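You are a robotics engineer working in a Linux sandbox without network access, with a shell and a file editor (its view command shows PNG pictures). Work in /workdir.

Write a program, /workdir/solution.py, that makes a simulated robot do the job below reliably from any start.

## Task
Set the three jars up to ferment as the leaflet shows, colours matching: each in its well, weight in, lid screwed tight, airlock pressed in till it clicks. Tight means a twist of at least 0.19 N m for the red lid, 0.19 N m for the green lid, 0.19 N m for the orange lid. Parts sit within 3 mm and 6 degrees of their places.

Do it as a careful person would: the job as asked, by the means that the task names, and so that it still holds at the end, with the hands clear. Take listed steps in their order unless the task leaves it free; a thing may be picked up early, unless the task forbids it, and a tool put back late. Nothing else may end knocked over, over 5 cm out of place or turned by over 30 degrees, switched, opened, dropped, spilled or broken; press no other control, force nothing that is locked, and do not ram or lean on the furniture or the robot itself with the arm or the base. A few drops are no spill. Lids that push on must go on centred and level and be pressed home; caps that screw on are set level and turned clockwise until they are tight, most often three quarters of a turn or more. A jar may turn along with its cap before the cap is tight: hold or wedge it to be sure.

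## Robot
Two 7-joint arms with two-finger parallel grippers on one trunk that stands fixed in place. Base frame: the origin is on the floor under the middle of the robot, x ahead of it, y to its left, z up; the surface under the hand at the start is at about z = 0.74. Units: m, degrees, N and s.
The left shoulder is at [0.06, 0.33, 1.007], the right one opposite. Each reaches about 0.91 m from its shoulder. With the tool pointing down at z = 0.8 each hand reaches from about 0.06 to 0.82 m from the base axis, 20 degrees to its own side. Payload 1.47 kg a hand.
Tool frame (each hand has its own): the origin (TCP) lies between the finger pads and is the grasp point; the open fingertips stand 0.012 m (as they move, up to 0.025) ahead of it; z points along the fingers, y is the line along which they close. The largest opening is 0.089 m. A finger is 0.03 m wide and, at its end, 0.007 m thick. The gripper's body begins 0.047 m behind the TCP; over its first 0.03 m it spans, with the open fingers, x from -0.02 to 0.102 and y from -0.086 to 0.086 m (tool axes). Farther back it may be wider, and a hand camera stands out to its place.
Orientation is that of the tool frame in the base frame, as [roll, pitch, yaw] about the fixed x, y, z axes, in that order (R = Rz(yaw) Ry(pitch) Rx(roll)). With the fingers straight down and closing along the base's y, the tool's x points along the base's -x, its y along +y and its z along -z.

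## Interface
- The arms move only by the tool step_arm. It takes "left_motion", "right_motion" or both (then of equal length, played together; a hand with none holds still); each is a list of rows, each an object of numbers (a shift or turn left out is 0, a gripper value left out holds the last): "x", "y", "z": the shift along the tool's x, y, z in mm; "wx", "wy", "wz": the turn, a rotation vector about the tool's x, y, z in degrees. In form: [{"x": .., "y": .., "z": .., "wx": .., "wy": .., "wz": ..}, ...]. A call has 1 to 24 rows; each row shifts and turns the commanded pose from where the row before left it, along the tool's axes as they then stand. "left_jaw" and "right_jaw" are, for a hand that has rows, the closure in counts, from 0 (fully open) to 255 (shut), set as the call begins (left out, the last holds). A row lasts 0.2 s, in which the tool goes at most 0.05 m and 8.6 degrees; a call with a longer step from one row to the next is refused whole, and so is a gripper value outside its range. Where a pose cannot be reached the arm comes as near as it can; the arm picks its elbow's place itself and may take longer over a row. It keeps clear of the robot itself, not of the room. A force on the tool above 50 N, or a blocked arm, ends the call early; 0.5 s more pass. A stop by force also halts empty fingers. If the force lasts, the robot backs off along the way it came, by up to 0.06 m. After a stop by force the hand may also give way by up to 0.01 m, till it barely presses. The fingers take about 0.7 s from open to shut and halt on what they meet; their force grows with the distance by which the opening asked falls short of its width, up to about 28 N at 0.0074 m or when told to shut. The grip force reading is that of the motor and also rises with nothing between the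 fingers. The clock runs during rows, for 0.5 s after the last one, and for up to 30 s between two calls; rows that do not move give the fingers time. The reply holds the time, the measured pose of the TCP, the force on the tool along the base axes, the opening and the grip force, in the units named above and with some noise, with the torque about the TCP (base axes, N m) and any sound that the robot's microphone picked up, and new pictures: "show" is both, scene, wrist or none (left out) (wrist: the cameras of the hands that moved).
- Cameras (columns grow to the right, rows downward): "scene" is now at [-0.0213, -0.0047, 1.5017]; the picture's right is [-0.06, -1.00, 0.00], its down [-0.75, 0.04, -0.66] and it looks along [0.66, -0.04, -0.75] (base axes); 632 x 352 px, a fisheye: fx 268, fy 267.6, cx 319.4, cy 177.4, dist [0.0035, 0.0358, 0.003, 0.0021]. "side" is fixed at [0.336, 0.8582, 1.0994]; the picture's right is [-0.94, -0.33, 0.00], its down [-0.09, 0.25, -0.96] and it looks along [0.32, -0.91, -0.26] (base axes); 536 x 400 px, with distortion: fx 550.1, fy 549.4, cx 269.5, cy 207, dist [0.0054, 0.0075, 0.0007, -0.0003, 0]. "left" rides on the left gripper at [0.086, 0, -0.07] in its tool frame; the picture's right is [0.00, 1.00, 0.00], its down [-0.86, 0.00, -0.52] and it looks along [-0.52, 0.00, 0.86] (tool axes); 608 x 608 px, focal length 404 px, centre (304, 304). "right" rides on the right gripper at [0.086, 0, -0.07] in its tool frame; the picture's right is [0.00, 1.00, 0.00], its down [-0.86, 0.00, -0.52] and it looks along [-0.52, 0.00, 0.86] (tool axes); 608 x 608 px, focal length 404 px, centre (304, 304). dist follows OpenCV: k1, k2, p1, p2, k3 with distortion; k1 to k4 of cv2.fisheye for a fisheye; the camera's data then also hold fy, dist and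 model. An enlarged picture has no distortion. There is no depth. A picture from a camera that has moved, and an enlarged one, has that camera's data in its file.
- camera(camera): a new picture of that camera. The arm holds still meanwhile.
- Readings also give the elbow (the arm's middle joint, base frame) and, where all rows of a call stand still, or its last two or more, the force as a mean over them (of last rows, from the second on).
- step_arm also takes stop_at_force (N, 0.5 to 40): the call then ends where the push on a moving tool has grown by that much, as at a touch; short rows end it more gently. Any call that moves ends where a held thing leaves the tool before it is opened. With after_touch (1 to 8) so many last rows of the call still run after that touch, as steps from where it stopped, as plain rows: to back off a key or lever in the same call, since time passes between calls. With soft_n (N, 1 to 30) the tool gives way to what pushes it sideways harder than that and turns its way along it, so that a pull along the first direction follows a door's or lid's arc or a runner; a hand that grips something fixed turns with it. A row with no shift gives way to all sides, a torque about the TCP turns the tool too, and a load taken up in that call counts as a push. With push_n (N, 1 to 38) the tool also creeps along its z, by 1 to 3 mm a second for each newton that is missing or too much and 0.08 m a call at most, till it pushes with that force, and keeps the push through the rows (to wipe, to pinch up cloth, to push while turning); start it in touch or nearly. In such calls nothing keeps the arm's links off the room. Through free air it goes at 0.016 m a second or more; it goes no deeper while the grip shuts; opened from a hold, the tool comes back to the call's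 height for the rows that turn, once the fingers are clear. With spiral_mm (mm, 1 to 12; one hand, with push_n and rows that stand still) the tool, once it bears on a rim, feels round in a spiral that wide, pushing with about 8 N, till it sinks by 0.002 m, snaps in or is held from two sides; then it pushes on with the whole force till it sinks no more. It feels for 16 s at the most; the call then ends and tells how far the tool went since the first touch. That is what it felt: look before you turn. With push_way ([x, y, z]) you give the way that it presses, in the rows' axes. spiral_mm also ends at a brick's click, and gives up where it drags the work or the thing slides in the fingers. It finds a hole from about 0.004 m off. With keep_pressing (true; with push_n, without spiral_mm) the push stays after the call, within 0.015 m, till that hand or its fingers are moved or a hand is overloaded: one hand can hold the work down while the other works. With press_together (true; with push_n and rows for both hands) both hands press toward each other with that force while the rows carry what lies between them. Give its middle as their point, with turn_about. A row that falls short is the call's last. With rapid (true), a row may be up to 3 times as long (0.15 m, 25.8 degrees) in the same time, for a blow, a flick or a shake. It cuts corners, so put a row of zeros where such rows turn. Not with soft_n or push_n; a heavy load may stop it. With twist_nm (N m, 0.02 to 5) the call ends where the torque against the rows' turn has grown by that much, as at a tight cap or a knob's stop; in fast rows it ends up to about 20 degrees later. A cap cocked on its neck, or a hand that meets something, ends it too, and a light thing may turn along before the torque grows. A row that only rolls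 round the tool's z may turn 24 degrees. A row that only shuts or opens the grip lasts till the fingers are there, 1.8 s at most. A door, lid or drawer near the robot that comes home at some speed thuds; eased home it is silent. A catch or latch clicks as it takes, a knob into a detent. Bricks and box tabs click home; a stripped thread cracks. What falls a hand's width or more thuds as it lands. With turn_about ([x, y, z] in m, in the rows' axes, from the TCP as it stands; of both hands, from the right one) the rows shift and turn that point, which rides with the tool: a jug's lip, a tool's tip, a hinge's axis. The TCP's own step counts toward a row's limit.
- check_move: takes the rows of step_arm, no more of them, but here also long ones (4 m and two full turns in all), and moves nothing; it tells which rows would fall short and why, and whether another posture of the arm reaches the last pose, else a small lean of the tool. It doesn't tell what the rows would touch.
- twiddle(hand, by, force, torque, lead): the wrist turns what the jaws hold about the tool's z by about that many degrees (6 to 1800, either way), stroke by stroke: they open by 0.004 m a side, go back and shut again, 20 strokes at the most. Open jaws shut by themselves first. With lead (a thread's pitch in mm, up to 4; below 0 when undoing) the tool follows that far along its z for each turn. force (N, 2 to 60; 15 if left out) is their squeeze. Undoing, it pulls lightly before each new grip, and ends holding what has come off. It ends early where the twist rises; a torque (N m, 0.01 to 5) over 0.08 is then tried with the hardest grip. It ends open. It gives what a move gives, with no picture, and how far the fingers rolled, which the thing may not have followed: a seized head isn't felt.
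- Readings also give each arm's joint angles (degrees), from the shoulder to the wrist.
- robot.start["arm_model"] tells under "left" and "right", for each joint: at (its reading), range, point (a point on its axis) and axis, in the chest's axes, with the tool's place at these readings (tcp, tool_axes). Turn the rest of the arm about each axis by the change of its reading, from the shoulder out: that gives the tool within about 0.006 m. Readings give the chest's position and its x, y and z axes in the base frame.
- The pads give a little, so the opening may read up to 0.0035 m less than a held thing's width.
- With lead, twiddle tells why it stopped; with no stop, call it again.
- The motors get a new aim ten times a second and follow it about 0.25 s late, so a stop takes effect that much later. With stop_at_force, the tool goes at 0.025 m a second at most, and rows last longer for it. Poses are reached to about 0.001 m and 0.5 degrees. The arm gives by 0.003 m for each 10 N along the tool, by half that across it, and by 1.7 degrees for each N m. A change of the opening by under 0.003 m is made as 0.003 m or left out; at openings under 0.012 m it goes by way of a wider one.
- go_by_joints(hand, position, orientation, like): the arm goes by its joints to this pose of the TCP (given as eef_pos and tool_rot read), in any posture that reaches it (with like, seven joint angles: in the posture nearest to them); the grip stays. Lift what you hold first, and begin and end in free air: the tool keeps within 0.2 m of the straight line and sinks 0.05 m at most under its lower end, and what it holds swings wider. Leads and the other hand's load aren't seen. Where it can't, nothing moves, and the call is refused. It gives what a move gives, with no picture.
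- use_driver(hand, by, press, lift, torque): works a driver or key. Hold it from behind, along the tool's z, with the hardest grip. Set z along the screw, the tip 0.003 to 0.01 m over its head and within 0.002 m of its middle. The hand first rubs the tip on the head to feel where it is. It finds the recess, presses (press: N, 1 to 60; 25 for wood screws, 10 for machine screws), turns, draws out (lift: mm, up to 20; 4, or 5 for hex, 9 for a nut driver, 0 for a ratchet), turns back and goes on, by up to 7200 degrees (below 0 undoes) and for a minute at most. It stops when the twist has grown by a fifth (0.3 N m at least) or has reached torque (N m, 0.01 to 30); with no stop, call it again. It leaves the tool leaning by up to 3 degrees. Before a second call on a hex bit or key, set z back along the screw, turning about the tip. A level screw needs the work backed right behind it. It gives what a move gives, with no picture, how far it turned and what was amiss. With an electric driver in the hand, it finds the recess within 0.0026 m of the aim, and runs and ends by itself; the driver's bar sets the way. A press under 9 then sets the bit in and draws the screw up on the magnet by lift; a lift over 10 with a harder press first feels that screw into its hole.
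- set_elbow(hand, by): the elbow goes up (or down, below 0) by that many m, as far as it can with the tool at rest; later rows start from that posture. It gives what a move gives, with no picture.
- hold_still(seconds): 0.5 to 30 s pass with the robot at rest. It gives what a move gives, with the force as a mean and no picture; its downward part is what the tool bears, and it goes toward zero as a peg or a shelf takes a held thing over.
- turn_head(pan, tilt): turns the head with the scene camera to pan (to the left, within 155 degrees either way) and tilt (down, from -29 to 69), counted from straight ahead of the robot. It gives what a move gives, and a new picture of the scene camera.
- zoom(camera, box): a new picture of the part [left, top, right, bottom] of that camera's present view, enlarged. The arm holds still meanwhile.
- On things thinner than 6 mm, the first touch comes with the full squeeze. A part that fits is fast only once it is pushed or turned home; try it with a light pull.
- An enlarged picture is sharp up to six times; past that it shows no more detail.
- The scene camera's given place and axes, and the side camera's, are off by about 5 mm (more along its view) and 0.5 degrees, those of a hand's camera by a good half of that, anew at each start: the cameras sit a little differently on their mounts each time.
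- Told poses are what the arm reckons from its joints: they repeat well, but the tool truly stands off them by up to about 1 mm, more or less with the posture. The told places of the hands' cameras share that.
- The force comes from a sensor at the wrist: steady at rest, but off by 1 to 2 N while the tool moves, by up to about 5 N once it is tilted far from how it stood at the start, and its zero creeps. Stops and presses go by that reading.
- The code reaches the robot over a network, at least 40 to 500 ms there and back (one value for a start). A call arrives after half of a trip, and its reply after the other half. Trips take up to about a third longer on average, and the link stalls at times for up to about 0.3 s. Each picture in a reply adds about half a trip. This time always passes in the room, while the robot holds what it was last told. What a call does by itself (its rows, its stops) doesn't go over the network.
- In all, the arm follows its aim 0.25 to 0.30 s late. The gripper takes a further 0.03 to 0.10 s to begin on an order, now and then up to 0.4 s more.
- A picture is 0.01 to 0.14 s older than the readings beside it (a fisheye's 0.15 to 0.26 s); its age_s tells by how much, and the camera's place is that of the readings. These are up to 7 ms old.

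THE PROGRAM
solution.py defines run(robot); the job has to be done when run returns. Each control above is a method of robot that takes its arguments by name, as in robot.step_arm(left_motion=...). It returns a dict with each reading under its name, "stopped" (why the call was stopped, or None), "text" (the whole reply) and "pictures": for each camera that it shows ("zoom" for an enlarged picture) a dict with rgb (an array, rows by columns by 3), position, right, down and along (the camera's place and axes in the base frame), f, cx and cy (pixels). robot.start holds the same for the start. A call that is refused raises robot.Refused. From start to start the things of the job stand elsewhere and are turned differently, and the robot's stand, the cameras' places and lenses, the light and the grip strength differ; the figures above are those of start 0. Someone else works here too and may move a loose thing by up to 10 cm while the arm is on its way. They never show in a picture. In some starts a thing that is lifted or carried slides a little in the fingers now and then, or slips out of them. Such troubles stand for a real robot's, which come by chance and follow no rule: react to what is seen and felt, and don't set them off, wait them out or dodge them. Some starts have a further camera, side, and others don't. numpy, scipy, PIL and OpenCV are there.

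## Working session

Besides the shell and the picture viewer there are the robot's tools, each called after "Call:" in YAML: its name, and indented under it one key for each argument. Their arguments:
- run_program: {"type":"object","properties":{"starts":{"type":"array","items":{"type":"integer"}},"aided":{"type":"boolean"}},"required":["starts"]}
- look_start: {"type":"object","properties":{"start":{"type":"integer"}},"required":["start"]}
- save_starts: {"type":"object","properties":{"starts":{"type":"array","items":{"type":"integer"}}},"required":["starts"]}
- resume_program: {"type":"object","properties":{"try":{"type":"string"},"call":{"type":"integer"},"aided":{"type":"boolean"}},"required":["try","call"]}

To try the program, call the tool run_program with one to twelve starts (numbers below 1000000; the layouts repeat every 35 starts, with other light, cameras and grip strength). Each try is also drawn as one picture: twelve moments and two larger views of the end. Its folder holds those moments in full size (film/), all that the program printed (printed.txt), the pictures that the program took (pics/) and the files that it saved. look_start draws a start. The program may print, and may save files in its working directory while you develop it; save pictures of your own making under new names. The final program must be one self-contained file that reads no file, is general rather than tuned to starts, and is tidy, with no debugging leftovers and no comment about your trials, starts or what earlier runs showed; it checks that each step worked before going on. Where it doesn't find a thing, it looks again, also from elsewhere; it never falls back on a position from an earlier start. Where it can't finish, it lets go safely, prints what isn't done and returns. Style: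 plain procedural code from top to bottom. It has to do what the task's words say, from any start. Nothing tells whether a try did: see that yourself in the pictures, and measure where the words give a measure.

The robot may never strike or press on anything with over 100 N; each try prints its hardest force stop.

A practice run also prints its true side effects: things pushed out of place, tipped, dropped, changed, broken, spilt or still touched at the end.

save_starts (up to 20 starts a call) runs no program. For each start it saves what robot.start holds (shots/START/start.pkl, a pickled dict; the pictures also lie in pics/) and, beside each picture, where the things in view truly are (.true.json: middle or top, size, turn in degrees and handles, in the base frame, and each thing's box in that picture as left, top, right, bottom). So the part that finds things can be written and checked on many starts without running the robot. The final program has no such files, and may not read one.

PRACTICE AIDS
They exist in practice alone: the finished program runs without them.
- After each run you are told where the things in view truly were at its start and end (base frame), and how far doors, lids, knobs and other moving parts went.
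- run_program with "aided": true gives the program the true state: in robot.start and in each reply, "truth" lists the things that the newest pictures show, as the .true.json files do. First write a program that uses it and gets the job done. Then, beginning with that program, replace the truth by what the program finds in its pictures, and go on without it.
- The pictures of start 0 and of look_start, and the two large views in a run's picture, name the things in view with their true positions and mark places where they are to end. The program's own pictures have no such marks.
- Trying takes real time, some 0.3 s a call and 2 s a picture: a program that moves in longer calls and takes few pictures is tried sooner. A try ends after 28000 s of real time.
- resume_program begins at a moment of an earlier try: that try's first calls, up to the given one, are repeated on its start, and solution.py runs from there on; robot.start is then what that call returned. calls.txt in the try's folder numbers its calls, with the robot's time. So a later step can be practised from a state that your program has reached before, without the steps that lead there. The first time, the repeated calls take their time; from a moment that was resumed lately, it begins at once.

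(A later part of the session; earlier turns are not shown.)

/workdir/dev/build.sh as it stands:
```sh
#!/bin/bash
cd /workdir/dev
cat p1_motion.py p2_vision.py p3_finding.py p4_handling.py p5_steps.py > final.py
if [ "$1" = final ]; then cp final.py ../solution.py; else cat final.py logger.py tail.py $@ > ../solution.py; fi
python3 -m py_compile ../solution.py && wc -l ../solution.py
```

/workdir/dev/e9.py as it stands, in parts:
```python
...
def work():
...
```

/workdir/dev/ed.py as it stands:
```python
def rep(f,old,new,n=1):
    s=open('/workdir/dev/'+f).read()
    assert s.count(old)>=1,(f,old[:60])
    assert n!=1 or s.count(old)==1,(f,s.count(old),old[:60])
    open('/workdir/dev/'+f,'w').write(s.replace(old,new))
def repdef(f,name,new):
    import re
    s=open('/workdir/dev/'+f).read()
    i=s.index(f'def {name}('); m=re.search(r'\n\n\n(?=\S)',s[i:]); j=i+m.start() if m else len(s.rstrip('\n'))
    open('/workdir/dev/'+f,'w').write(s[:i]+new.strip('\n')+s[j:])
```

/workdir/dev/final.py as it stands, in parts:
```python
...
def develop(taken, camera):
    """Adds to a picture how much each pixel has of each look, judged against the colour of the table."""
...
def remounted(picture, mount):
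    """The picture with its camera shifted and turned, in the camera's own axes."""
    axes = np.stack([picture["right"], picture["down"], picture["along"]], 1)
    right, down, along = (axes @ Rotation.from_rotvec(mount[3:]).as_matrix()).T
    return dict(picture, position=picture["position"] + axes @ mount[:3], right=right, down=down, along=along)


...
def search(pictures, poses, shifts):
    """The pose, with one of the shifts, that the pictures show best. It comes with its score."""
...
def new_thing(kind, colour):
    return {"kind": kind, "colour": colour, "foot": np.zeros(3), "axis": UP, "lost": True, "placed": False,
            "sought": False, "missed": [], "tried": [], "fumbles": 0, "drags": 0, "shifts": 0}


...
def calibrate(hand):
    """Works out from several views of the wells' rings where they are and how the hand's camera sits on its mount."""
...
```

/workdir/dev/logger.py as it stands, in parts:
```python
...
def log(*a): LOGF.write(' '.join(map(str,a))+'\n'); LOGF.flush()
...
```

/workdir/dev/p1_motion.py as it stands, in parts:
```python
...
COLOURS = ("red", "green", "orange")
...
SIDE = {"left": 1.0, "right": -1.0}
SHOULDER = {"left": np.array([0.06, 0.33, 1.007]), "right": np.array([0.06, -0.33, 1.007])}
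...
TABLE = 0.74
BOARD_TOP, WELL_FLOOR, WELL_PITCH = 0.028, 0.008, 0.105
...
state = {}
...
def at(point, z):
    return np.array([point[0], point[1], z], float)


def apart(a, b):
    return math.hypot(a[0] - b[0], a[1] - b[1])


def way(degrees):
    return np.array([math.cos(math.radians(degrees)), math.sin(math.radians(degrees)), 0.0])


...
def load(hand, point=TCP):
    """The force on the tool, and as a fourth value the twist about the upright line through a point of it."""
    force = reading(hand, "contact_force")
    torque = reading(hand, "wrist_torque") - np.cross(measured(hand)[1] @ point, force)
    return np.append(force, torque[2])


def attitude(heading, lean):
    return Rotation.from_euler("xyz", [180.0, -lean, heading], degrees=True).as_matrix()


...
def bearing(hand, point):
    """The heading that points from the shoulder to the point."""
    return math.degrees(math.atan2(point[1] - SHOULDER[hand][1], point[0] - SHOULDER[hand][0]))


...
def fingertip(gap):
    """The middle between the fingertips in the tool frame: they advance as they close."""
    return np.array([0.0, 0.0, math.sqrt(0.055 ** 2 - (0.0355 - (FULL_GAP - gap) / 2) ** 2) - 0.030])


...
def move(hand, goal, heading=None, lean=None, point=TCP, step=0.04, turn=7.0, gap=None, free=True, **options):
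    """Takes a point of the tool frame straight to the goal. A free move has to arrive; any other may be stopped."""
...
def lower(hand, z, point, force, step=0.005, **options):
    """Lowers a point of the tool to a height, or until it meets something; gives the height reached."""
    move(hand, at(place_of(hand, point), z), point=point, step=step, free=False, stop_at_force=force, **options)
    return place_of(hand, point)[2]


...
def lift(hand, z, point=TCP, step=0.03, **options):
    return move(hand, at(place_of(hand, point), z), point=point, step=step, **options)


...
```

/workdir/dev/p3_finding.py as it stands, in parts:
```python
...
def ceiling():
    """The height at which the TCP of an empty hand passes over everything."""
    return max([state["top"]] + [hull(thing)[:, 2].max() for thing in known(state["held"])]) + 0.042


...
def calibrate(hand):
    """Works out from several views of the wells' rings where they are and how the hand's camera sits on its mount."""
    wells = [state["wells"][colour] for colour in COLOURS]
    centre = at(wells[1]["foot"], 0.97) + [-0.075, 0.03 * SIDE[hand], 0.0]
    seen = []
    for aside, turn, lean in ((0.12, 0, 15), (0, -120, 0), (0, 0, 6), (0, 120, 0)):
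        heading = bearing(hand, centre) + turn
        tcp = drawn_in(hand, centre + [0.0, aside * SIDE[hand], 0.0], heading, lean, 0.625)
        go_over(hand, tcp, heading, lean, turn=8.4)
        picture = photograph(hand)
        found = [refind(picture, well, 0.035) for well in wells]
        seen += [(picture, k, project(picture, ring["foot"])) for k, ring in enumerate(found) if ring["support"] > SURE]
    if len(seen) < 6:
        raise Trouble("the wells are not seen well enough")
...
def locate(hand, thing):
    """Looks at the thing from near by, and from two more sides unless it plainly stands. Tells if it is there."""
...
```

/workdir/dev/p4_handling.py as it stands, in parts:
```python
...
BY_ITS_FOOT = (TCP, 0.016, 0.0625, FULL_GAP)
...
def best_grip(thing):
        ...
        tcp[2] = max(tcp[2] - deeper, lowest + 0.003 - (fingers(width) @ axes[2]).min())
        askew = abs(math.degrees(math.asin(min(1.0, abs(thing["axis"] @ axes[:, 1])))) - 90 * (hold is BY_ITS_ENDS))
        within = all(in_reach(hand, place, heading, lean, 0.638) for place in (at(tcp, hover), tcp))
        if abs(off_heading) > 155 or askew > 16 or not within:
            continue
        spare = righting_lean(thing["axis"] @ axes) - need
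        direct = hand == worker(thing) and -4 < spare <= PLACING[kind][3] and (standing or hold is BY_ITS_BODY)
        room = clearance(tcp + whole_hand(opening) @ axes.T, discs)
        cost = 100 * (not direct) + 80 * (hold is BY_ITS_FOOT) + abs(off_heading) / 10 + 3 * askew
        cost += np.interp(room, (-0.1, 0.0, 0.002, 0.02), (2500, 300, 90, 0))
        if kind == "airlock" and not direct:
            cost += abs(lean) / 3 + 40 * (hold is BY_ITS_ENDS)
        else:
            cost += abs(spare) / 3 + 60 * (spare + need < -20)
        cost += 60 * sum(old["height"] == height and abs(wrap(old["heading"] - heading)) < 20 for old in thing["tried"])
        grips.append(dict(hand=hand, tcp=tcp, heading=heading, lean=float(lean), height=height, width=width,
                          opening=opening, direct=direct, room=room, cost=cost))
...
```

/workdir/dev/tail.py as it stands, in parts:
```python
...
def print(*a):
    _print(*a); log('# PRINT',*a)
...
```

View /workdir/dev/m.png

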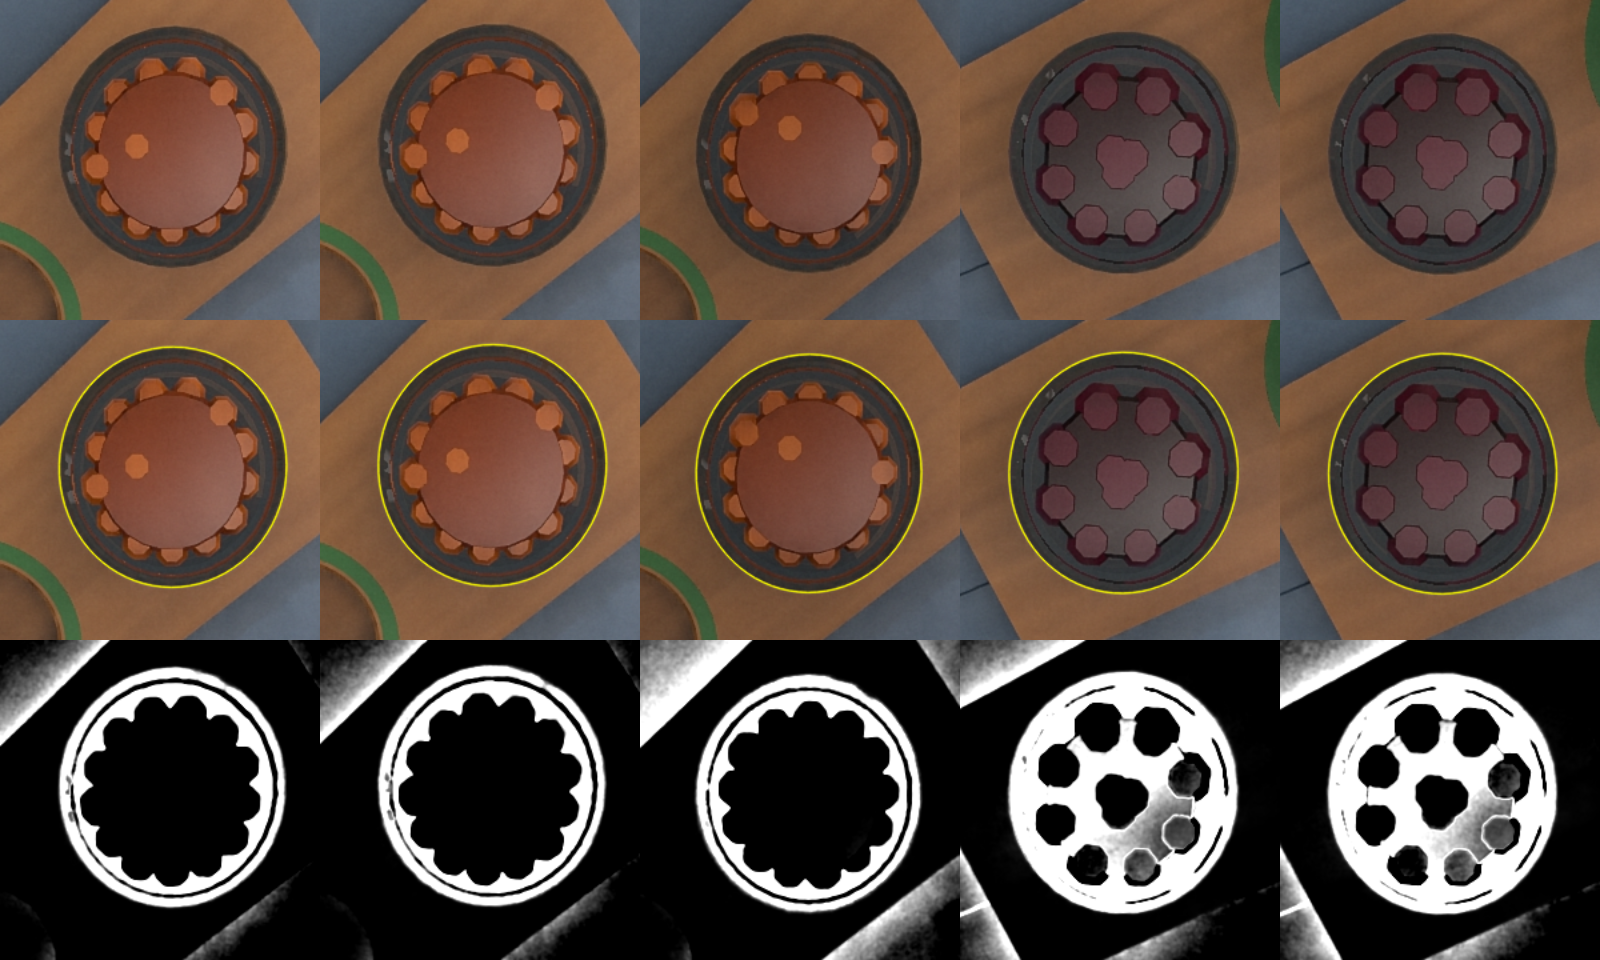

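```bash
cd /workdir/dev && cat > t70.py <<'E'
exec(open('/workdir/dev/off2.py').read())
R='/workdir/runs/064_start4003/pics/'
state.update(table={},things={},fixtures=[],mount={h:np.zeros(6) for h in SIDE}); state['head shift']=np.zeros(3)
def ld(n):
    t=json.load(open(R+n+'.json')); t['rgb']=cv2.imread(R+n+'.png')[...,::-1].copy(); h=n.split('_')[1]; P=remounted(develop(t,h),state['mount'][h]); P['rgb']=t['rgb']; return P
state['wells']={c:dict(new_thing('well',c),foot=at((0.698,-0.043),0.768)+k*0.105*way(-87),lost=False) for c,k in zip(COLOURS,(-1,0,1))}
ld('014_left')
go_over=lambda *a,**k:None
_rf=refind
def refind(p,t,s):
    r=_rf(p,t,s); print('   ',t['kind'],t['colour'],r['foot'],'sc %.2f sup %.2f'%(r['score'],r['support'])); return r
for h,names in (('right',['023','026','028','031']),('left',['038','040','043','045'])):
    it=iter(names); photograph=lambda hand:ld(next(it)+'_'+hand)
    calibrate(h); print(h,state['mount'][h]*1000,[w['foot'] for w in state['wells'].values()])
for n,c in (('076_left','orange'),('104_left','orange'),('315_left','orange'),('342_left','green'),('369_left','red'),('374_left','red'),('411_right','green'),('464_right','orange')):
    P=ld(n); print(n,P['position'],P['f']); refind(P,dict(new_thing('mouth',c),foot=at(state['wells'][c]['foot'],TABLE+WELL_FLOOR)),0.02)
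E
python3 t70.py; grep -h "refind.*mouth" ../runs/04[4-9]*/log.txt ../runs/063*/log.txt | grep "z 0.748" | python3 -c "
import sys,re,numpy as np
z=[]
for l in sys.stdin:
    f=[float(x) for x in re.findall(r'\[(.*?)\]',l)[0].split()]; s=float(re.search(r'sup ([\d.]+)',l).group(1))
    if s>0.4: z.append(f[2]-0.748)
z=np.array(z)*1000; print(len(z),'seated: height error mm, percentiles 0 1 5 50 95 99 100',np.percentile(z,[0,1,5,50,95,99,100]).round(1))"
```

```text
    well red [0.6936 0.0615 0.7707] sc 0.27 sup 0.27
    well green [ 0.6992 -0.0438  0.7714] sc 0.83 sup 1.00
    well orange [ 0.7048 -0.1487  0.7722] sc 0.83 sup 1.00
    well red [0.6902 0.0617 0.7722] sc 0.81 sup 1.00
    well green [ 0.6958 -0.043   0.7717] sc 0.82 sup 1.00
    well orange [ 0.7012 -0.1479  0.7725] sc 0.81 sup 0.87
    well red [0.6945 0.061  0.7716] sc 0.62 sup 0.71
    well green [ 0.7    -0.0437  0.7709] sc 0.79 sup 1.00
    well orange [ 0.7055 -0.1483  0.7716] sc 0.80 sup 1.00
    well red [0.6928 0.0657 0.7715] sc 0.86 sup 1.00
    well green [ 0.6984 -0.0391  0.7714] sc 0.83 sup 1.00
    well orange [ 0.7034 -0.1434  0.7728] sc 0.79 sup 1.00
right [-2.0308  0.166   3.7979  2.8529 -1.3585  1.8965] [array([0.6929, 0.0629, 0.768 ]), array([ 0.6983, -0.0419,  0.768 ]), array([ 0.7036, -0.1468,  0.768 ])]
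    well red [0.6939 0.0597 0.7736] sc 0.80 sup 1.00
    well green [ 0.6986 -0.0451  0.7734] sc 0.62 sup 0.72
    well orange [ 0.7026 -0.1538  0.768 ] sc 0.12 sup 0.00
    well red [0.6917 0.0631 0.7736] sc 0.85 sup 1.00
    well green [ 0.6966 -0.0417  0.7731] sc 0.83 sup 1.00
    well orange [ 0.701  -0.1463  0.7737] sc 0.78 sup 1.00
    well red [0.695  0.0591 0.7734] sc 0.83 sup 1.00
    well green [ 0.6998 -0.0457  0.7734] sc 0.79 sup 1.00
    well orange [ 0.7045 -0.1503  0.7741] sc 0.32 sup 0.41
    well red [0.6968 0.0645 0.7737] sc 0.74 sup 0.79
    well green [ 0.7017 -0.0405  0.7729] sc 0.82 sup 1.00
    well orange [ 0.7063 -0.1449  0.7732] sc 0.77 sup 1.00
left [-3.1045 -0.6257  5.4364  0.1417  2.9394 -1.3509] [array([0.6945, 0.0624, 0.768 ]), array([ 0.6995, -0.0425,  0.768 ]), array([ 0.7046, -0.1474,  0.768 ])]
076_left [ 0.7062 -0.1436  0.9902] 403.8
    mouth orange [ 0.7051 -0.1465  0.7472] sc 0.23 sup 0.99
104_left [ 0.7063 -0.144   0.9897] 403.8
    mouth orange [ 0.7053 -0.1465  0.7471] sc 0.25 sup 1.00
315_left [ 0.706  -0.1447  0.9904] 403.8
    mouth orange [ 0.7043 -0.1441  0.7473] sc 0.51 sup 1.00
342_left [ 0.7007 -0.0358  0.9891] 403.8
    mouth green [ 0.6996 -0.0384  0.7472] sc 0.40 sup 1.00
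369_left [0.6959 0.0712 0.9895] 403.8
    mouth red [0.6947 0.067  0.7468] sc 0.33 sup 0.99
374_left [0.6963 0.0694 0.9893] 403.8
    mouth red [0.6947 0.0667 0.7469] sc 0.37 sup 1.00
411_right [ 0.6957 -0.0373  0.9927] 403.8
    mouth green [ 0.6982 -0.0385  0.7479] sc 0.63 sup 0.84
464_right [ 0.7024 -0.143   0.9925] 403.8
    mouth orange [ 0.7031 -0.1445  0.7467] sc 0.62 sup 1.00
507 seated: height error mm, percentiles 0 1 5 50 95 99 100 [-3.5 -2.3 -1.8 -0.9  0.2  1.   1.2]
```

```bash
cd /workdir/dev && sed -e "s/^ld('014_left')/ld('014_left'); print('reference from the search picture',state['table']); state['table'].clear()/" -e "s/^def refind(p,t,s):/def refind(p,t,s):\n    if t['kind']=='well': return _rf(p,t,s)/" t70.py > t71.py && echo "print('reference from the calibration picture',state['table'])" >> t71.py && python3 t71.py; grep -h "refind.*mouth" ../runs/04[4-9]*/log.txt ../runs/063*/log.txt | grep "z 0.748" | python3 -c "
import sys,re,numpy as np
z=np.array([(float(re.search(r'sc ([\d.-]+)',l).group(1)),float(re.search(r'sup ([\d.]+)',l).group(1))) for l in sys.stdin])
print(len(z),'seated: score pct 0 1 5 50',np.percentile(z[:,0],[0,1,5,50]).round(2),'support',np.percentile(z[:,1],[0,1,5,50]).round(2))"
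grep -h "refind.*mouth" ../runs/04[4-9]*/log.txt ../runs/063*/log.txt | grep -v "z 0.748" | python3 -c "
import sys,re,numpy as np
z=np.array([(float(re.search(r'sc ([\d.-]+)',l).group(1)),float(re.search(r'sup ([\d.]+)',l).group(1))) for l in sys.stdin])
print(len(z),'not seated: score pct 50 95 99 100',np.percentile(z[:,0],[50,95,99,100]).round(2),'support',np.percentile(z[:,1],[50,95,99,100]).round(2)); print(z[z[:,1]>0.4])"
```

```text
reference from the search picture {'left': array([60.0071, 68.8727, 78.25  ], dtype=float32)}
right [-2.0308  0.166   3.7979  2.8529 -1.3585  1.8965] [array([0.6929, 0.0629, 0.768 ]), array([ 0.6983, -0.0419,  0.768 ]), array([ 0.7036, -0.1468,  0.768 ])]
left [-3.1131 -0.6138  5.4434  0.1895  2.9585 -1.3122] [array([0.6945, 0.0624, 0.768 ]), array([ 0.6995, -0.0425,  0.768 ]), array([ 0.7046, -0.1474,  0.768 ])]
076_left [ 0.7062 -0.1436  0.9902] 403.8
    mouth orange [ 0.705  -0.1465  0.7472] sc 0.63 sup 0.99
104_left [ 0.7063 -0.144   0.9897] 403.8
    mouth orange [ 0.7053 -0.1465  0.7471] sc 0.63 sup 1.00
315_left [ 0.706  -0.1447  0.9904] 403.8
    mouth orange [ 0.7043 -0.1441  0.7473] sc 0.62 sup 1.00
342_left [ 0.7007 -0.0358  0.9891] 403.8
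    mouth green [ 0.6996 -0.0384  0.7472] sc 0.66 sup 1.00
369_left [0.6959 0.0712 0.9895] 403.8
    mouth red [0.6947 0.067  0.7469] sc 0.64 sup 0.98
374_left [0.6963 0.0694 0.9893] 403.8
    mouth red [0.6947 0.0667 0.7469] sc 0.65 sup 1.00
411_right [ 0.6957 -0.0373  0.9927] 403.8
    mouth green [ 0.6982 -0.0385  0.7479] sc 0.63 sup 0.83
464_right [ 0.7024 -0.143   0.9925] 403.8
    mouth orange [ 0.7031 -0.1445  0.7467] sc 0.62 sup 1.00
reference from the calibration picture {'right': array([ 85.7848,  96.8543, 110.0866], dtype=float32), 'left': array([ 89.8037, 105.1462, 121.8589], dtype=float32)}
507 seated: score pct 0 1 5 50 [0.5  0.53 0.56 0.65] support [0.6  0.69 0.74 1.  ]
118 not seated: score pct 50 95 99 100 [0.07 0.12 0.14 0.14] support [0. 0. 0. 0.]
[]
```

```bash
cd /workdir/dev && python3 - <<'E'
from ed import *
rep('p3_finding.py','''    seen = []
    for aside, turn, lean in''','''    # The table's colour is taken anew here, in the light that falls on the work.
    state["table"].pop(hand, None)
    seen = []
    for aside, turn, lean in''')
rep('p4_handling.py','80 * (hold is BY_ITS_FOOT)','200 * (hold is BY_ITS_FOOT)')
E
cat > e23.py <<'E'

STEPS=STEPS[:1]
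_complete=complete; TIPPED=[]
def complete(thing,*a):
    if not TIPPED:
        jar=max((state['things']['jar',c] for c in COLOURS),key=lambda j:apart(j['foot'],SHOULDER['left'])); TIPPED.append(jar)
        locate('left',jar)
        rng=np.random.default_rng(int(jar['foot'][1]*1e5)%1000); h=bearing('left',jar['foot'])+rng.uniform(-25,25); tip=fingertip(0.0)
        p=at(jar['foot'],0.832)-0.05*way(h)
        go_over('left',at(p-attitude(h,45.0)@tip,ceiling()),h,45.0,gap=0.0); lower('left',0.832,tip,4)
        move('left',p+0.062*way(h),point=tip,step=0.006,free=False); lift('left',0.91)
        log('# TIPPED',jar['colour'],jar['foot'],h)
    return _complete(thing,*a)
E
./build.sh e23.py
```

```text
1650 ../solution.py
```

Call:
run_program:
  starts: [4100,4102,4105,4107,4111,4114,4118,4121]
  aided: true

```text
start 4100: the program ran to its end; ended at 394 s after 194 calls; force stops 0; side effects: none; picture: runs/067_start4100/film.png
truly, at the start (base frame, m): jar board middle [0.685, -0.05, 0.754], turned -90.0 degrees; beet jar middle [0.866, 0.218, 0.794], turned -49.0 degrees; glass weight middle [0.617, 0.293, 0.751], turned -126.0 degrees; bean jar middle [0.714, 0.328, 0.794], turned -86.0 degrees; glass weight middle [0.487, 0.106, 0.751], turned -115.0 degrees; carrot jar middle [0.676, 0.186, 0.794], turned -93.0 degrees; glass weight middle [0.562, 0.088, 0.751], turned -120.0 degrees; red lid middle [0.593, -0.463, 0.75], turned -108.0 degrees; red airlock middle [0.756, -0.336, 0.793], turned -90.0 degrees; green lid middle [0.539, -0.335, 0.75], turned -77.0 degrees; green airlock middle [0.757, -0.406, 0.793], turned -90.0 degrees; orange lid middle [0.667, -0.298, 0.75], turned -102.0 degrees; orange airlock middle [0.756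, -0.266, 0.793], turned -90.0 degrees
truly, at the end (base frame, m): jar board middle [0.685, -0.05, 0.754], turned -90.0 degrees; beet jar middle [0.684, 0.055, 0.802], turned -74.0 degrees; glass weight middle [0.617, 0.293, 0.751], turned -126.0 degrees; bean jar middle [0.684, -0.05, 0.802], turned -116.0 degrees; glass weight middle [0.487, 0.106, 0.751], turned -115.0 degrees; carrot jar middle [0.686, -0.155, 0.802], turned -115.0 degrees; glass weight middle [0.562, 0.088, 0.751], turned -120.0 degrees; red lid middle [0.593, -0.463, 0.75], turned -108.0 degrees; red airlock middle [0.756, -0.336, 0.793], turned -90.0 degrees; green lid middle [0.539, -0.335, 0.75], turned -77.0 degrees; green airlock middle [0.757, -0.406, 0.793], turned -90.0 degrees; orange lid middle [0.667, -0.298, 0.75], turned -102.0 degrees; orange airlock middle [0.756, -0.266, 0.793], turned -90.0 degrees
The red jar: it is nowhere to be seen.
All three jars are set up.
calls 194 t 393.7 real 463 cpu 46

start 4102: the program ran to its end; ended at 512 s after 214 calls; force stops 0; side effects: none; picture: runs/067_start4102/film.png
truly, at the start (base frame, m): jar board middle [0.685, -0.05, 0.754], turned -90.0 degrees; beet jar middle [0.854, 0.179, 0.794], turned -82.0 degrees; glass weight middle [0.543, 0.327, 0.751], turned -86.0 degrees; bean jar middle [0.789, 0.372, 0.794], turned -88.0 degrees; glass weight middle [0.49, 0.206, 0.751], turned -54.0 degrees; carrot jar middle [0.66, 0.201, 0.794], turned -82.0 degrees; glass weight middle [0.554, 0.015, 0.751], turned -50.0 degrees; red lid middle [0.562, -0.454, 0.75], turned -98.0 degrees; red airlock middle [0.727, -0.398, 0.793], turned -95.0 degrees; green lid middle [0.549, -0.354, 0.75], turned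 -67.0 degrees; green airlock middle [0.721, -0.468, 0.793], turned -95.0 degrees; orange lid middle [0.51, -0.226, 0.75], turned -111.0 degrees; orange airlock middle [0.734, -0.329, 0.793], turned -95.0 degrees
truly, at the end (base frame, m): jar board middle [0.685, -0.05, 0.754], turned -90.0 degrees; beet jar middle [0.684, 0.055, 0.802], turned -162.0 degrees; glass weight middle [0.543, 0.327, 0.751], turned -86.0 degrees; bean jar middle [0.685, -0.05, 0.802], turned -119.0 degrees; glass weight middle [0.49, 0.206, 0.751], turned -54.0 degrees; carrot jar middle [0.686, -0.156, 0.802], turned -104.0 degrees; glass weight middle [0.554, 0.015, 0.751], turned -50.0 degrees; red lid middle [0.562, -0.454, 0.75], turned -98.0 degrees; red airlock middle [0.727, -0.398, 0.793], turned -95.0 degrees; green lid middle [0.549, -0.354, 0.75], turned -67.0 degrees; green airlock middle [0.721, -0.468, 0.793], turned -95.0 degrees; orange lid middle [0.51, -0.226, 0.75], turned -111.0 degrees; orange airlock middle [0.734, -0.329, 0.793], turned -95.0 degrees; airlock stand middle [0.727, -0.398, 0.754], turned -95.0 degrees
The red jar: it is nowhere to be seen.
All three jars are set up.
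calls 214 t 511.4 real 573 cpu 53

start 4105: the program ran to its end; ended at 359 s after 203 calls; force stops 0; side effects: none; picture: runs/067_start4105/film.png
truly, at the start (base frame, m): jar board middle [0.722, -0.059, 0.754], turned -90.0 degrees; beet jar middle [0.836, 0.237, 0.794], turned -53.0 degrees; glass weight middle [0.45, 0.264, 0.751], turned -59.0 degrees; bean jar middle [0.693, 0.292, 0.794], turned -72.0 degrees; glass weight middle [0.588, 0.253, 0.751], turned -100.0 degrees; carrot jar middle [0.707, 0.172, 0.794], turned -98.0 degrees; glass weight middle [0.542, 0.029, 0.751], turned -106.0 degrees; red lid middle [0.494, -0.393, 0.75], turned -122.0 degrees; red airlock middle [0.732, -0.361, 0.793], turned -69.0 degrees; green lid middle [0.615, -0.38, 0.75], turned -84.0 degrees; green airlock middle [0.757, -0.427, 0.793], turned -69.0 degrees; orange lid middle [0.566, -0.134, 0.75], turned -57.0 degrees; orange airlock middle [0.708, -0.296, 0.793], turned -69.0 degrees
truly, at the end (base frame, m): jar board middle [0.722, -0.059, 0.754], turned -90.0 degrees; beet jar middle [0.721, 0.047, 0.802], turned 64.0 degrees; glass weight middle [0.45, 0.264, 0.751], turned -59.0 degrees; bean jar middle [0.722, -0.058, 0.802], turned -102.0 degrees; glass weight middle [0.588, 0.253, 0.751], turned -100.0 degrees; carrot jar middle [0.721, -0.163, 0.802], turned -150.0 degrees; glass weight middle [0.542, 0.029, 0.751], turned -106.0 degrees; red lid middle [0.494, -0.393, 0.75], turned -122.0 degrees; red airlock middle [0.732, -0.361, 0.793], turned -69.0 degrees; green lid middle [0.615, -0.38, 0.75], turned -84.0 degrees; green airlock middle [0.757, -0.427, 0.793], turned -69.0 degrees; orange lid middle [0.566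, -0.134, 0.75], turned -57.0 degrees; orange airlock middle [0.708, -0.296, 0.793], turned -69.0 degrees
The red jar: it is nowhere to be seen.
All three jars are set up.
calls 203 t 359.1 real 452 cpu 44

start 4107: the program ran to its end; ended at 428 s after 216 calls; force stops 0; side effects: none; picture: runs/067_start4107/film.png
truly, at the start (base frame, m): jar board middle [0.685, -0.05, 0.754], turned -90.0 degrees; beet jar middle [0.876, 0.27, 0.794], turned -47.0 degrees; glass weight middle [0.675, 0.242, 0.751], turned -74.0 degrees; bean jar middle [0.637, 0.409, 0.794], turned -114.0 degrees; glass weight middle [0.501, 0.239, 0.751], turned -85.0 degrees; carrot jar middle [0.827, 0.108, 0.794], turned -68.0 degrees; glass weight middle [0.503, 0.097, 0.751], turned -80.0 degrees; red lid middle [0.645, -0.493, 0.75], turned -92.0 degrees; red airlock middle [0.74, -0.364, 0.793], turned -80.0 degrees; green lid middle [0.607, -0.379, 0.75], turned -53.0 degrees; green airlock middle [0.752, -0.433, 0.793], turned -80.0 degrees; orange lid middle [0.521, -0.201, 0.75], turned -65.0 degrees; orange airlock middle [0.728, -0.295, 0.793], turned -80.0 degrees; airlock stand middle [0.74, -0.364, 0.754], turned -80.0 degrees; leaflet middle [0.908, -0.243, 0.873], turned -93.0 degrees
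truly, at the end (base frame, m): jar board middle [0.685, -0.05, 0.754], turned -90.0 degrees; beet jar middle [0.684, 0.055, 0.802], turned 79.0 degrees; glass weight middle [0.675, 0.242, 0.751], turned -74.0 degrees; bean jar middle [0.684, -0.05, 0.802], turned -160.0 degrees; glass weight middle [0.501, 0.239, 0.751], turned -85.0 degrees; carrot jar middle [0.686, -0.156, 0.802], turned -90.0 degrees; glass weight middle [0.503, 0.097, 0.751], turned -80.0 degrees; red lid middle [0.645, -0.493, 0.75], turned -92.0 degrees; red airlock middle [0.74, -0.364, 0.793], turned -80.0 degrees; green lid middle [0.607, -0.379, 0.75], turned -53.0 degrees; green airlock middle [0.752, -0.433, 0.793], turned -80.0 degrees; orange lid middle [0.521, -0.201, 0.75], turned -65.0 degrees; orange airlock middle [0.728, -0.295, 0.793], turned -80.0 degrees
The red jar: it is out of reach.
The red jar: it is nowhere to be seen.
All three jars are set up.
calls 216 t 428.1 real 495 cpu 47

start 4111: the program ran to its end; ended at 356 s after 194 calls; force stops 0; side effects: none; picture: runs/067_start4111/film.png
truly, at the start (base frame, m): jar board middle [0.674, -0.042, 0.754], turned -88.0 degrees; beet jar middle [0.849, 0.224, 0.794], turned -111.0 degrees; glass weight middle [0.472, 0.246, 0.751], turned -58.0 degrees; bean jar middle [0.829, 0.336, 0.794], turned -79.0 degrees; glass weight middle [0.595, 0.276, 0.751], turned -109.0 degrees; carrot jar middle [0.728, 0.185, 0.794], turned -109.0 degrees; glass weight middle [0.528, 0.075, 0.751], turned -51.0 degrees; red lid middle [0.515, -0.373, 0.75], turned -80.0 degrees; red airlock middle [0.735, -0.364, 0.793], turned -75.0 degrees; green lid middle [0.514, -0.221, 0.75], turned -75.0 degrees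; green airlock middle [0.752, -0.432, 0.793], turned -75.0 degrees; orange lid middle [0.618, -0.275, 0.75], turned -107.0 degrees; orange airlock middle [0.717, -0.296, 0.793], turned -75.0 degrees
truly, at the end (base frame, m): jar board middle [0.674, -0.042, 0.754], turned -88.0 degrees; beet jar middle [0.67, 0.063, 0.802], turned -148.0 degrees; glass weight middle [0.472, 0.246, 0.751], turned -58.0 degrees; bean jar middle [0.674, -0.043, 0.802], turned -77.0 degrees; glass weight middle [0.595, 0.276, 0.751], turned -109.0 degrees; carrot jar middle [0.677, -0.147, 0.802], turned -132.0 degrees; glass weight middle [0.528, 0.075, 0.751], turned -51.0 degrees; red lid middle [0.515, -0.373, 0.75], turned -80.0 degrees; red airlock middle [0.735, -0.364, 0.793], turned -75.0 degrees; green lid middle [0.514, -0.221, 0.75], turned -75.0 degrees; green airlock middle [0.752, -0.432, 0.793], turned -75.0 degrees; orange lid middle [0.618, -0.275, 0.75], turned -107.0 degrees; orange airlock middle [0.717, -0.296, 0.793], turned -75.0 degrees
The red jar: it is nowhere to be seen.
All three jars are set up.
calls 194 t 356.1 real 454 cpu 45

start 4114: the program ran to its end; ended at 361 s after 190 calls; force stops 0; side effects: none; picture: runs/067_start4114/film.png
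truly, at the start (base frame, m): jar board middle [0.71, -0.042, 0.754], turned -95.0 degrees; beet jar middle [0.801, 0.32, 0.794], turned -90.0 degrees; glass weight middle [0.523, 0.316, 0.751], turned -59.0 degrees; bean jar middle [0.631, 0.394, 0.794], turned -85.0 degrees; glass weight middle [0.463, 0.106, 0.751], turned -112.0 degrees; carrot jar middle [0.705, 0.197, 0.794], turned -92.0 degrees; glass weight middle [0.474, 0.025, 0.751], turned -60.0 degrees; red lid middle [0.599, -0.426, 0.75], turned -111.0 degrees; red airlock middle [0.714, -0.36, 0.793], turned -97.0 degrees; green lid middle [0.528, -0.24, 0.75], turned -121.0 degrees; green airlock middle [0.706, -0.429, 0.793], turned -97.0 degrees; orange lid middle [0.617, -0.267, 0.75], turned -90.0 degrees; orange airlock middle [0.722, -0.29, 0.793], turned -97.0 degrees
truly, at the end (base frame, m): jar board middle [0.71, -0.043, 0.754], turned -95.0 degrees; beet jar middle [0.719, 0.061, 0.802], turned -134.0 degrees; glass weight middle [0.523, 0.316, 0.751], turned -59.0 degrees; bean jar middle [0.709, -0.043, 0.802], turned -114.0 degrees; glass weight middle [0.463, 0.106, 0.751], turned -112.0 degrees; carrot jar middle [0.7, -0.147, 0.802], turned -114.0 degrees; glass weight middle [0.474, 0.025, 0.751], turned -60.0 degrees; red lid middle [0.599, -0.426, 0.75], turned -111.0 degrees; red airlock middle [0.714, -0.36, 0.793], turned -97.0 degrees; green lid middle [0.528, -0.24, 0.75], turned -121.0 degrees; green airlock middle [0.706, -0.429, 0.793], turned -97.0 degrees; orange lid middle [0.617, -0.267, 0.75], turned -90.0 degrees; orange airlock middle [0.722, -0.29, 0.793], turned -97.0 degrees
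The red jar: the fingers met something.
The red jar: the fingers met something.
All three jars are set up.
calls 190 t 360.8 real 434 cpu 37

start 4118: the program ran to its end; ended at 361 s after 238 calls; force stops 0; side effects: none; picture: runs/067_start4118/film.png
truly, at the start (base frame, m): jar board middle [0.711, -0.046, 0.754], turned -90.0 degrees; beet jar middle [0.87, 0.169, 0.794], turned -42.0 degrees; glass weight middle [0.602, 0.341, 0.751], turned -105.0 degrees; bean jar middle [0.725, 0.422, 0.794], turned -80.0 degrees; glass weight middle [0.498, 0.126, 0.751], turned -99.0 degrees; carrot jar middle [0.663, 0.208, 0.794], turned -127.0 degrees; glass weight middle [0.56, 0.033, 0.751], turned -73.0 degrees; red lid middle [0.483, -0.341, 0.75], turned -101.0 degrees; red airlock middle [0.745, -0.387, 0.793], turned -93.0 degrees; green lid middle [0.646, -0.366, 0.75], turned -89.0 degrees; green airlock middle [0.741, -0.456, 0.793], turned -93.0 degrees; orange lid middle [0.601, -0.217, 0.75], turned -64.0 degrees; orange airlock middle [0.749, -0.317, 0.793], turned -93.0 degrees; airlock stand middle [0.745, -0.387, 0.754], turned -93.0 degrees
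truly, at the end (base frame, m): jar board middle [0.711, -0.046, 0.754], turned -89.0 degrees; beet jar middle [0.942, 0.123, 0.772], turned -123.0 degrees; glass weight middle [0.602, 0.341, 0.751], turned -105.0 degrees; bean jar middle [0.712, -0.047, 0.802], turned -125.0 degrees; glass weight middle [0.498, 0.126, 0.751], turned -99.0 degrees; carrot jar middle [0.713, -0.152, 0.802], turned -149.0 degrees; glass weight middle [0.56, 0.033, 0.751], turned -73.0 degrees; red lid middle [0.483, -0.341, 0.75], turned -101.0 degrees; red airlock middle [0.745, -0.387, 0.793], turned -93.0 degrees; green lid middle [0.646, -0.366, 0.75], turned -89.0 degrees; green airlock middle [0.741, -0.456, 0.793], turned -93.0 degrees; orange lid middle [0.601, -0.217, 0.75], turned -64.0 degrees; orange airlock middle [0.749, -0.317, 0.793], turned -93.0 degrees
The red jar: it is out of reach.
The red jar: it is out of reach.
The red jar: it is out of reach.
The red jar: it is out of reach.
The red jar: it is out of reach.
The red jar: it is out of reach.
The red jar: it is out of reach.
The red jar: it is out of reach.
The red jar: it is out of reach.
The red jar: it is out of reach.
The red jar: it is out of reach.
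The red jar: it is out of reach.
The red jar: it is out of reach.
The red jar: it is out of reach.
The red jar: it is out of reach.
Stopping: the red jar could not be placed.
Not done: the red jar is not in its well.
calls 238 t 360.6 real 439 cpu 59

start 4121: the program ran to its end; ended at 1206 s after 610 calls; force stops 0; side effects: none; picture: runs/067_start4121/film.png
truly, at the start (base frame, m): jar board middle [0.703, -0.063, 0.754], turned -89.0 degrees; beet jar middle [0.67, 0.287, 0.794], turned -107.0 degrees; glass weight middle [0.478, 0.238, 0.751], turned -57.0 degrees; bean jar middle [0.604, 0.392, 0.794], turned -54.0 degrees; glass weight middle [0.493, 0.166, 0.751], turned -87.0 degrees; carrot jar middle [0.726, 0.185, 0.794], turned -93.0 degrees; glass weight middle [0.593, 0.14, 0.751], turned -52.0 degrees; red lid middle [0.64, -0.47, 0.75], turned -77.0 degrees; red airlock middle [0.74, -0.378, 0.793], turned -86.0 degrees; green lid middle [0.522, -0.35, 0.75], turned -128.0 degrees; green airlock middle [0.745, -0.448, 0.793], turned -86.0 degrees; orange lid middle [0.488, -0.161, 0.75], turned -92.0 degrees; orange airlock middle [0.735, -0.308, 0.793], turned -86.0 degrees
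truly, at the end (base frame, m): jar board middle [0.703, -0.063, 0.754], turned -89.0 degrees; beet jar middle [0.67, 0.287, 0.794], turned -107.0 degrees; glass weight middle [0.478, 0.238, 0.751], turned -57.0 degrees; bean jar middle [0.604, 0.392, 0.794], turned -54.0 degrees; glass weight middle [0.493, 0.166, 0.751], turned -87.0 degrees; carrot jar middle [0.792, 0.138, 0.772], turned -127.0 degrees; glass weight middle [0.593, 0.14, 0.751], turned -52.0 degrees; red lid middle [0.64, -0.47, 0.75], turned -77.0 degrees; red airlock middle [0.74, -0.378, 0.793], turned -86.0 degrees; green lid middle [0.522, -0.35, 0.75], turned -128.0 degrees; green airlock middle [0.745, -0.448, 0.793], turned -86.0 degrees; orange lid middle [0.488, -0.161, 0.75], turned -92.0 degrees; orange airlock middle [0.735, -0.308, 0.793], turned -86.0 degrees
The orange jar: it is no longer there.
The orange jar: it is no longer there.
The orange jar: it is nowhere to be seen.
The orange jar: it is nowhere to be seen.
The orange jar: it is nowhere to be seen.
The orange jar: it is nowhere to be seen.
The orange jar: it is nowhere to be seen.
The orange jar: it is no longer there.
The orange jar: it is nowhere to be seen.
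The orange jar: it is no longer there.
The orange jar: it is nowhere to be seen.
The orange jar: it is nowhere to be seen.
The orange jar: it is nowhere to be seen.
The orange jar: it is nowhere to be seen.
Stopping: the orange jar could not be placed.
Not done: the orange jar is not in its well; the green jar is not in its well; the red jar is not in its well.
calls 610 t 1206.4 real 1100 cpu 167
```

```bash
cd /workdir && cp dev/final_051.py solution.py && for d in runs/067*; do echo "== $d"; grep -E "^# (TIPPED|locate left True|grip|dragged|put down)" $d/log.txt | sed 's/ sc .*err/ err/; s/locate left True/loc/' | cut -c1-125 | head -12; done
```

```text
== runs/067_start4100
# loc red jar [0.8657 0.2183 0.74  ] tilt 0.0 err [-0.3  0.3  0. ] true tilt 0 z 0.74
# TIPPED red [0.8657 0.2183 0.74  ] -6.671134157830772
# loc orange jar [0.675 0.186 0.74 ] tilt 0.0 err [-1. -0.  0.] true tilt 0 z 0.74
# grip orange jar left off -2 lean 22 cost 0 direct
# loc green jar [0.7134 0.3281 0.74  ] tilt 0.0 err [-0.6  0.1  0. ] true tilt 0 z 0.74
# grip green jar left off 0 lean 15 cost 0 direct
# loc red jar [0.8882 0.2157 0.7719] tilt 90.3 err [-0.9  0.2 -0.3] true tilt 90 z 0.727
# grip red jar left off 4 lean 50 cost 342 RELAY
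# put down red jar [0.5393 0.3996 0.772 ] tilt 90.4 err [ 0.7  0.7 -0.3] true tilt 90 z 0.727
# loc red jar [0.5394 0.398  0.7715] tilt 90.0 err [ 0.6  0.4 -0.5] true tilt 90 z 0.727
# grip red jar left off 2 lean -30 cost 115 RELAY
# put down red jar [0.5404 0.4    0.7392] tilt 0.4 err [ 0.7  0.2 -0.8] true tilt 0 z 0.74
== runs/067_start4102
# loc red jar [0.8541 0.179  0.74  ] tilt 0.0 err [0.1 0.  0. ] true tilt 0 z 0.74
# TIPPED red [0.8541 0.179  0.74  ] 0.40036260990586214
# loc orange jar [0.6601 0.2009 0.74  ] tilt 0.0 err [ 0.1 -0.1 -0. ] true tilt 0 z 0.74
# grip orange jar left off -3 lean 22 cost 0 direct
# loc green jar [0.789  0.3721 0.74  ] tilt 0.0 err [-0.   0.1  0. ] true tilt 0 z 0.74
# grip green jar left off -3 lean 15 cost 0 direct
# loc red jar [0.8825 0.1821 0.7715] tilt 89.0 err [ 0.4 -0.4  0.5] true tilt 90 z 0.739
# grip red jar left off 13 lean 50 cost 343 RELAY
# put down red jar [0.6197 0.2205 0.772 ] tilt 90.6 err [ 1.8  6.4 -0.6] true tilt 90 z 0.734
# loc red jar [0.6188 0.213  0.7715] tilt 90.0 err [ 0.9 -0.4 -0.5] true tilt 90 z 0.734
# grip red jar left off 2 lean -10 cost 122 RELAY
# put down red jar [0.619  0.3988 0.7715] tilt 90.4 err [-4.2 -4.1 -0.9] true tilt 90 z 0.739
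== runs/067_start4105
# loc red jar [0.8369 0.2375 0.74  ] tilt 0.0 err [0.9 0.5 0. ] true tilt 0 z 0.74
# TIPPED red [0.8369 0.2375 0.74  ] -13.183677378412884
# loc orange jar [0.7071 0.1718 0.74  ] tilt 0.0 err [ 0.1 -0.2  0. ] true tilt 0 z 0.74
# grip orange jar left off 29 lean 31 cost 3 direct
# loc green jar [0.7132 0.3745 0.74  ] tilt 0.0 err [ 1.2 -0.5  0. ] true tilt 0 z 0.74
# grip green jar left off -4 lean 16 cost 0 direct
# loc red jar [0.871  0.2342 0.7731] tilt 91.1 err [ 0.8 -0.5  0.1] true tilt 90 z 0.727
# grip red jar left off 2 lean 40 cost 339 RELAY
# put down red jar [0.5605 0.4    0.772 ] tilt 90.7 err [ 1.   5.5 -0.6] true tilt 90 z 0.727
# loc red jar [0.5614 0.3922 0.7715] tilt 90.0 err [ 1.6 -0.4 -0.5] true tilt 90 z 0.727
# grip red jar left off 3 lean -20 cost 119 RELAY
# put down red jar [0.5393 0.4001 0.7449] tilt 10.0 err [-7.1  5.9  4. ] true tilt 0 z 0.74
== runs/067_start4107
# loc red jar [0.8771 0.2714 0.74  ] tilt 0.0 err [1.1 1.4 0. ] true tilt 0 z 0.74
# TIPPED red [0.8771 0.2714 0.74  ] -8.434021584591248
# loc orange jar [0.8276 0.1112 0.74  ] tilt 0.0 err [0.6 3.2 0. ] true tilt 0 z 0.74
# grip orange jar left off 1 lean 27 cost 2 direct
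# loc green jar [0.6368 0.4099 0.74  ] tilt 0.0 err [-0.2  0.9 -0. ] true tilt 0 z 0.74
# grip green jar left off 7 lean 15 cost 1 direct
# loc red jar [0.9075 0.2677 0.7715] tilt 90.0 err [ 1.5  0.7 -0.5] true tilt 90 z 0.727
# loc red jar [0.9059 0.2688 0.7715] tilt 89.7 err [-0.1  0.6 -0.2] true tilt 90 z 0.727
# grip red jar left off 3 lean 60 cost 345 RELAY
# put down red jar [0.6212 0.3797 0.7721] tilt 90.5 err [-0.   4.7 -0.4] true tilt 90 z 0.727
# loc red jar [0.6208 0.3786 0.7715] tilt 90.0 err [-0.3  1.8 -0.5] true tilt 90 z 0.727
# grip red jar left off -1 lean -10 cost 122 RELAY
== runs/067_start4111
# loc red jar [0.8501 0.2243 0.74  ] tilt 0.0 err [1.1 0.3 0. ] true tilt 0 z 0.74
# TIPPED red [0.8501 0.2243 0.74  ] -20.98939171121375
# loc orange jar [0.7288 0.1854 0.74  ] tilt 0.0 err [ 0.8  0.4 -0. ] true tilt 0 z 0.74
# grip orange jar left off -3 lean 19 cost 0 direct
# loc green jar [0.8301 0.3359 0.74  ] tilt 0.0 err [ 1.1 -0.1  0. ] true tilt 0 z 0.74
# grip green jar left off -30 lean 20 cost 5 direct
# loc red jar [0.8812 0.2256 0.777 ] tilt 93.7 err [-0.3  0.8  1.5] true tilt 90 z 0.73
# grip red jar left off 0 lean 40 cost 340 RELAY
# put down red jar [0.5403 0.3999 0.7757] tilt 90.4 err [-0.3 -0.3  3.4] true tilt 90 z 0.73
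# loc red jar [0.542  0.401  0.7715] tilt 89.9 err [ 1.5  0.2 -0.4] true tilt 90 z 0.73
# grip red jar left off -1 lean -30 cost 115 RELAY
# put down red jar [0.5415 0.4001 0.7414] tilt 0.2 err [-0.3  0.1  1.4] true tilt 0 z 0.74
== runs/067_start4114
# loc red jar [0.8013 0.3189 0.74  ] tilt 0.0 err [ 0.3 -1.1  0. ] true tilt 0 z 0.74
# TIPPED red [0.8013 0.3189 0.74  ] -20.96231692919938
# loc orange jar [0.7051 0.1956 0.74  ] tilt 0.0 err [ 0.1 -1.4  0. ] true tilt 0 z 0.74
# grip orange jar left off -3 lean 24 cost 0 direct
# loc green jar [0.6313 0.3932 0.74  ] tilt 0.0 err [ 0.3 -0.8  0. ] true tilt 0 z 0.74
# grip green jar left off -6 lean 15 cost 1 direct
# loc red jar [0.8217 0.3037 0.7715] tilt 89.9 err [ 0.4 -1.6 -0.4] true tilt 90 z 0.727
# grip red jar left off -30 lean 40 cost 141 RELAY
# loc red jar [0.8196 0.2995 0.7715] tilt 89.9 err [ 0.3 -0.8  0.6] true tilt 90 z 0.727
# grip red jar left off -30 lean 40 cost 201 RELAY
# loc red jar [0.8197 0.2995 0.7715] tilt 90.0 err [ 0.4 -0.8 -0.5] true tilt 90 z 0.727
# dragged red jar [0.8024 0.2895 0.7715] tilt 90.0 err [-10.9  -2.8  -0.5] true tilt 90 z 0.73
== runs/067_start4118
# loc red jar [0.8707 0.1684 0.74  ] tilt 0.0 err [ 0.7 -0.6  0. ] true tilt 0 z 0.74
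# TIPPED red [0.8707 0.1684 0.74  ] -31.89162692020129
# loc orange jar [0.6627 0.2073 0.74  ] tilt 0.0 err [-0.3 -0.7  0. ] true tilt 0 z 0.74
# grip orange jar left off -3 lean 27 cost 0 direct
# loc green jar [0.7256 0.421  0.74  ] tilt 0.0 err [ 0.6 -1.  -0. ] true tilt 0 z 0.74
# grip green jar left off 7 lean 15 cost 1 direct
# loc red jar [0.8956 0.1498 0.7746] tilt 91.8 err [-0.6 -1.7  0.8] true tilt 90 z 0.736
# loc red jar [0.8961 0.1503 0.7743] tilt 91.9 err [-0.3 -1.6  0.6] true tilt 90 z 0.736
# loc red jar [0.8956 0.15   0.7743] tilt 91.7 err [-0.6 -1.7  0.7] true tilt 90 z 0.736
# loc red jar [0.8961 0.1502 0.7743] tilt 91.8 err [-0.3 -1.7  0.5] true tilt 90 z 0.736
# loc red jar [0.8957 0.1498 0.7746] tilt 92.0 err [-0.5 -1.8  0.7] true tilt 90 z 0.736
# loc red jar [0.8965 0.1505 0.774 ] tilt 91.7 err [-0.1 -1.7  0.4] true tilt 90 z 0.736
== runs/067_start4121
# loc orange jar [0.726  0.1837 0.74  ] tilt 0.0 err [ 0.  -1.3  0. ] true tilt 0 z 0.74
# TIPPED orange [0.726  0.1837 0.74  ] -21.135106857080444
# loc orange jar [0.7453 0.1632 0.7719] tilt 90.2 err [ 0.4 -1.2 -0.4] true tilt 90 z 0.727
# grip orange jar left off -6 lean 50 cost 260 RELAY
# loc orange jar [0.7453 0.1632 0.772 ] tilt 90.4 err [ 0.4 -1.3 -0.3] true tilt 90 z 0.727
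# grip orange jar left off -7 lean 50 cost 319 RELAY
# loc orange jar [0.7453 0.1632 0.772 ] tilt 90.3 err [ 0.4 -1.2 -0.3] true tilt 90 z 0.727
# dragged orange jar [0.7594 0.1774 0.772 ] tilt 90.3 err [10.6  6.9 -0.3] true tilt 90 z 0.729
# loc orange jar [0.7499 0.1696 0.772 ] tilt 90.3 err [ 1.  -0.8 -0.3] true tilt 90 z 0.729
# grip orange jar left off -7 lean 50 cost 246 RELAY
# loc orange jar [0.75   0.1695 0.772 ] tilt 90.3 err [ 1.1 -0.9 -0.3] true tilt 90 z 0.729
# grip orange jar left off -7 lean 50 cost 305 RELAY
```

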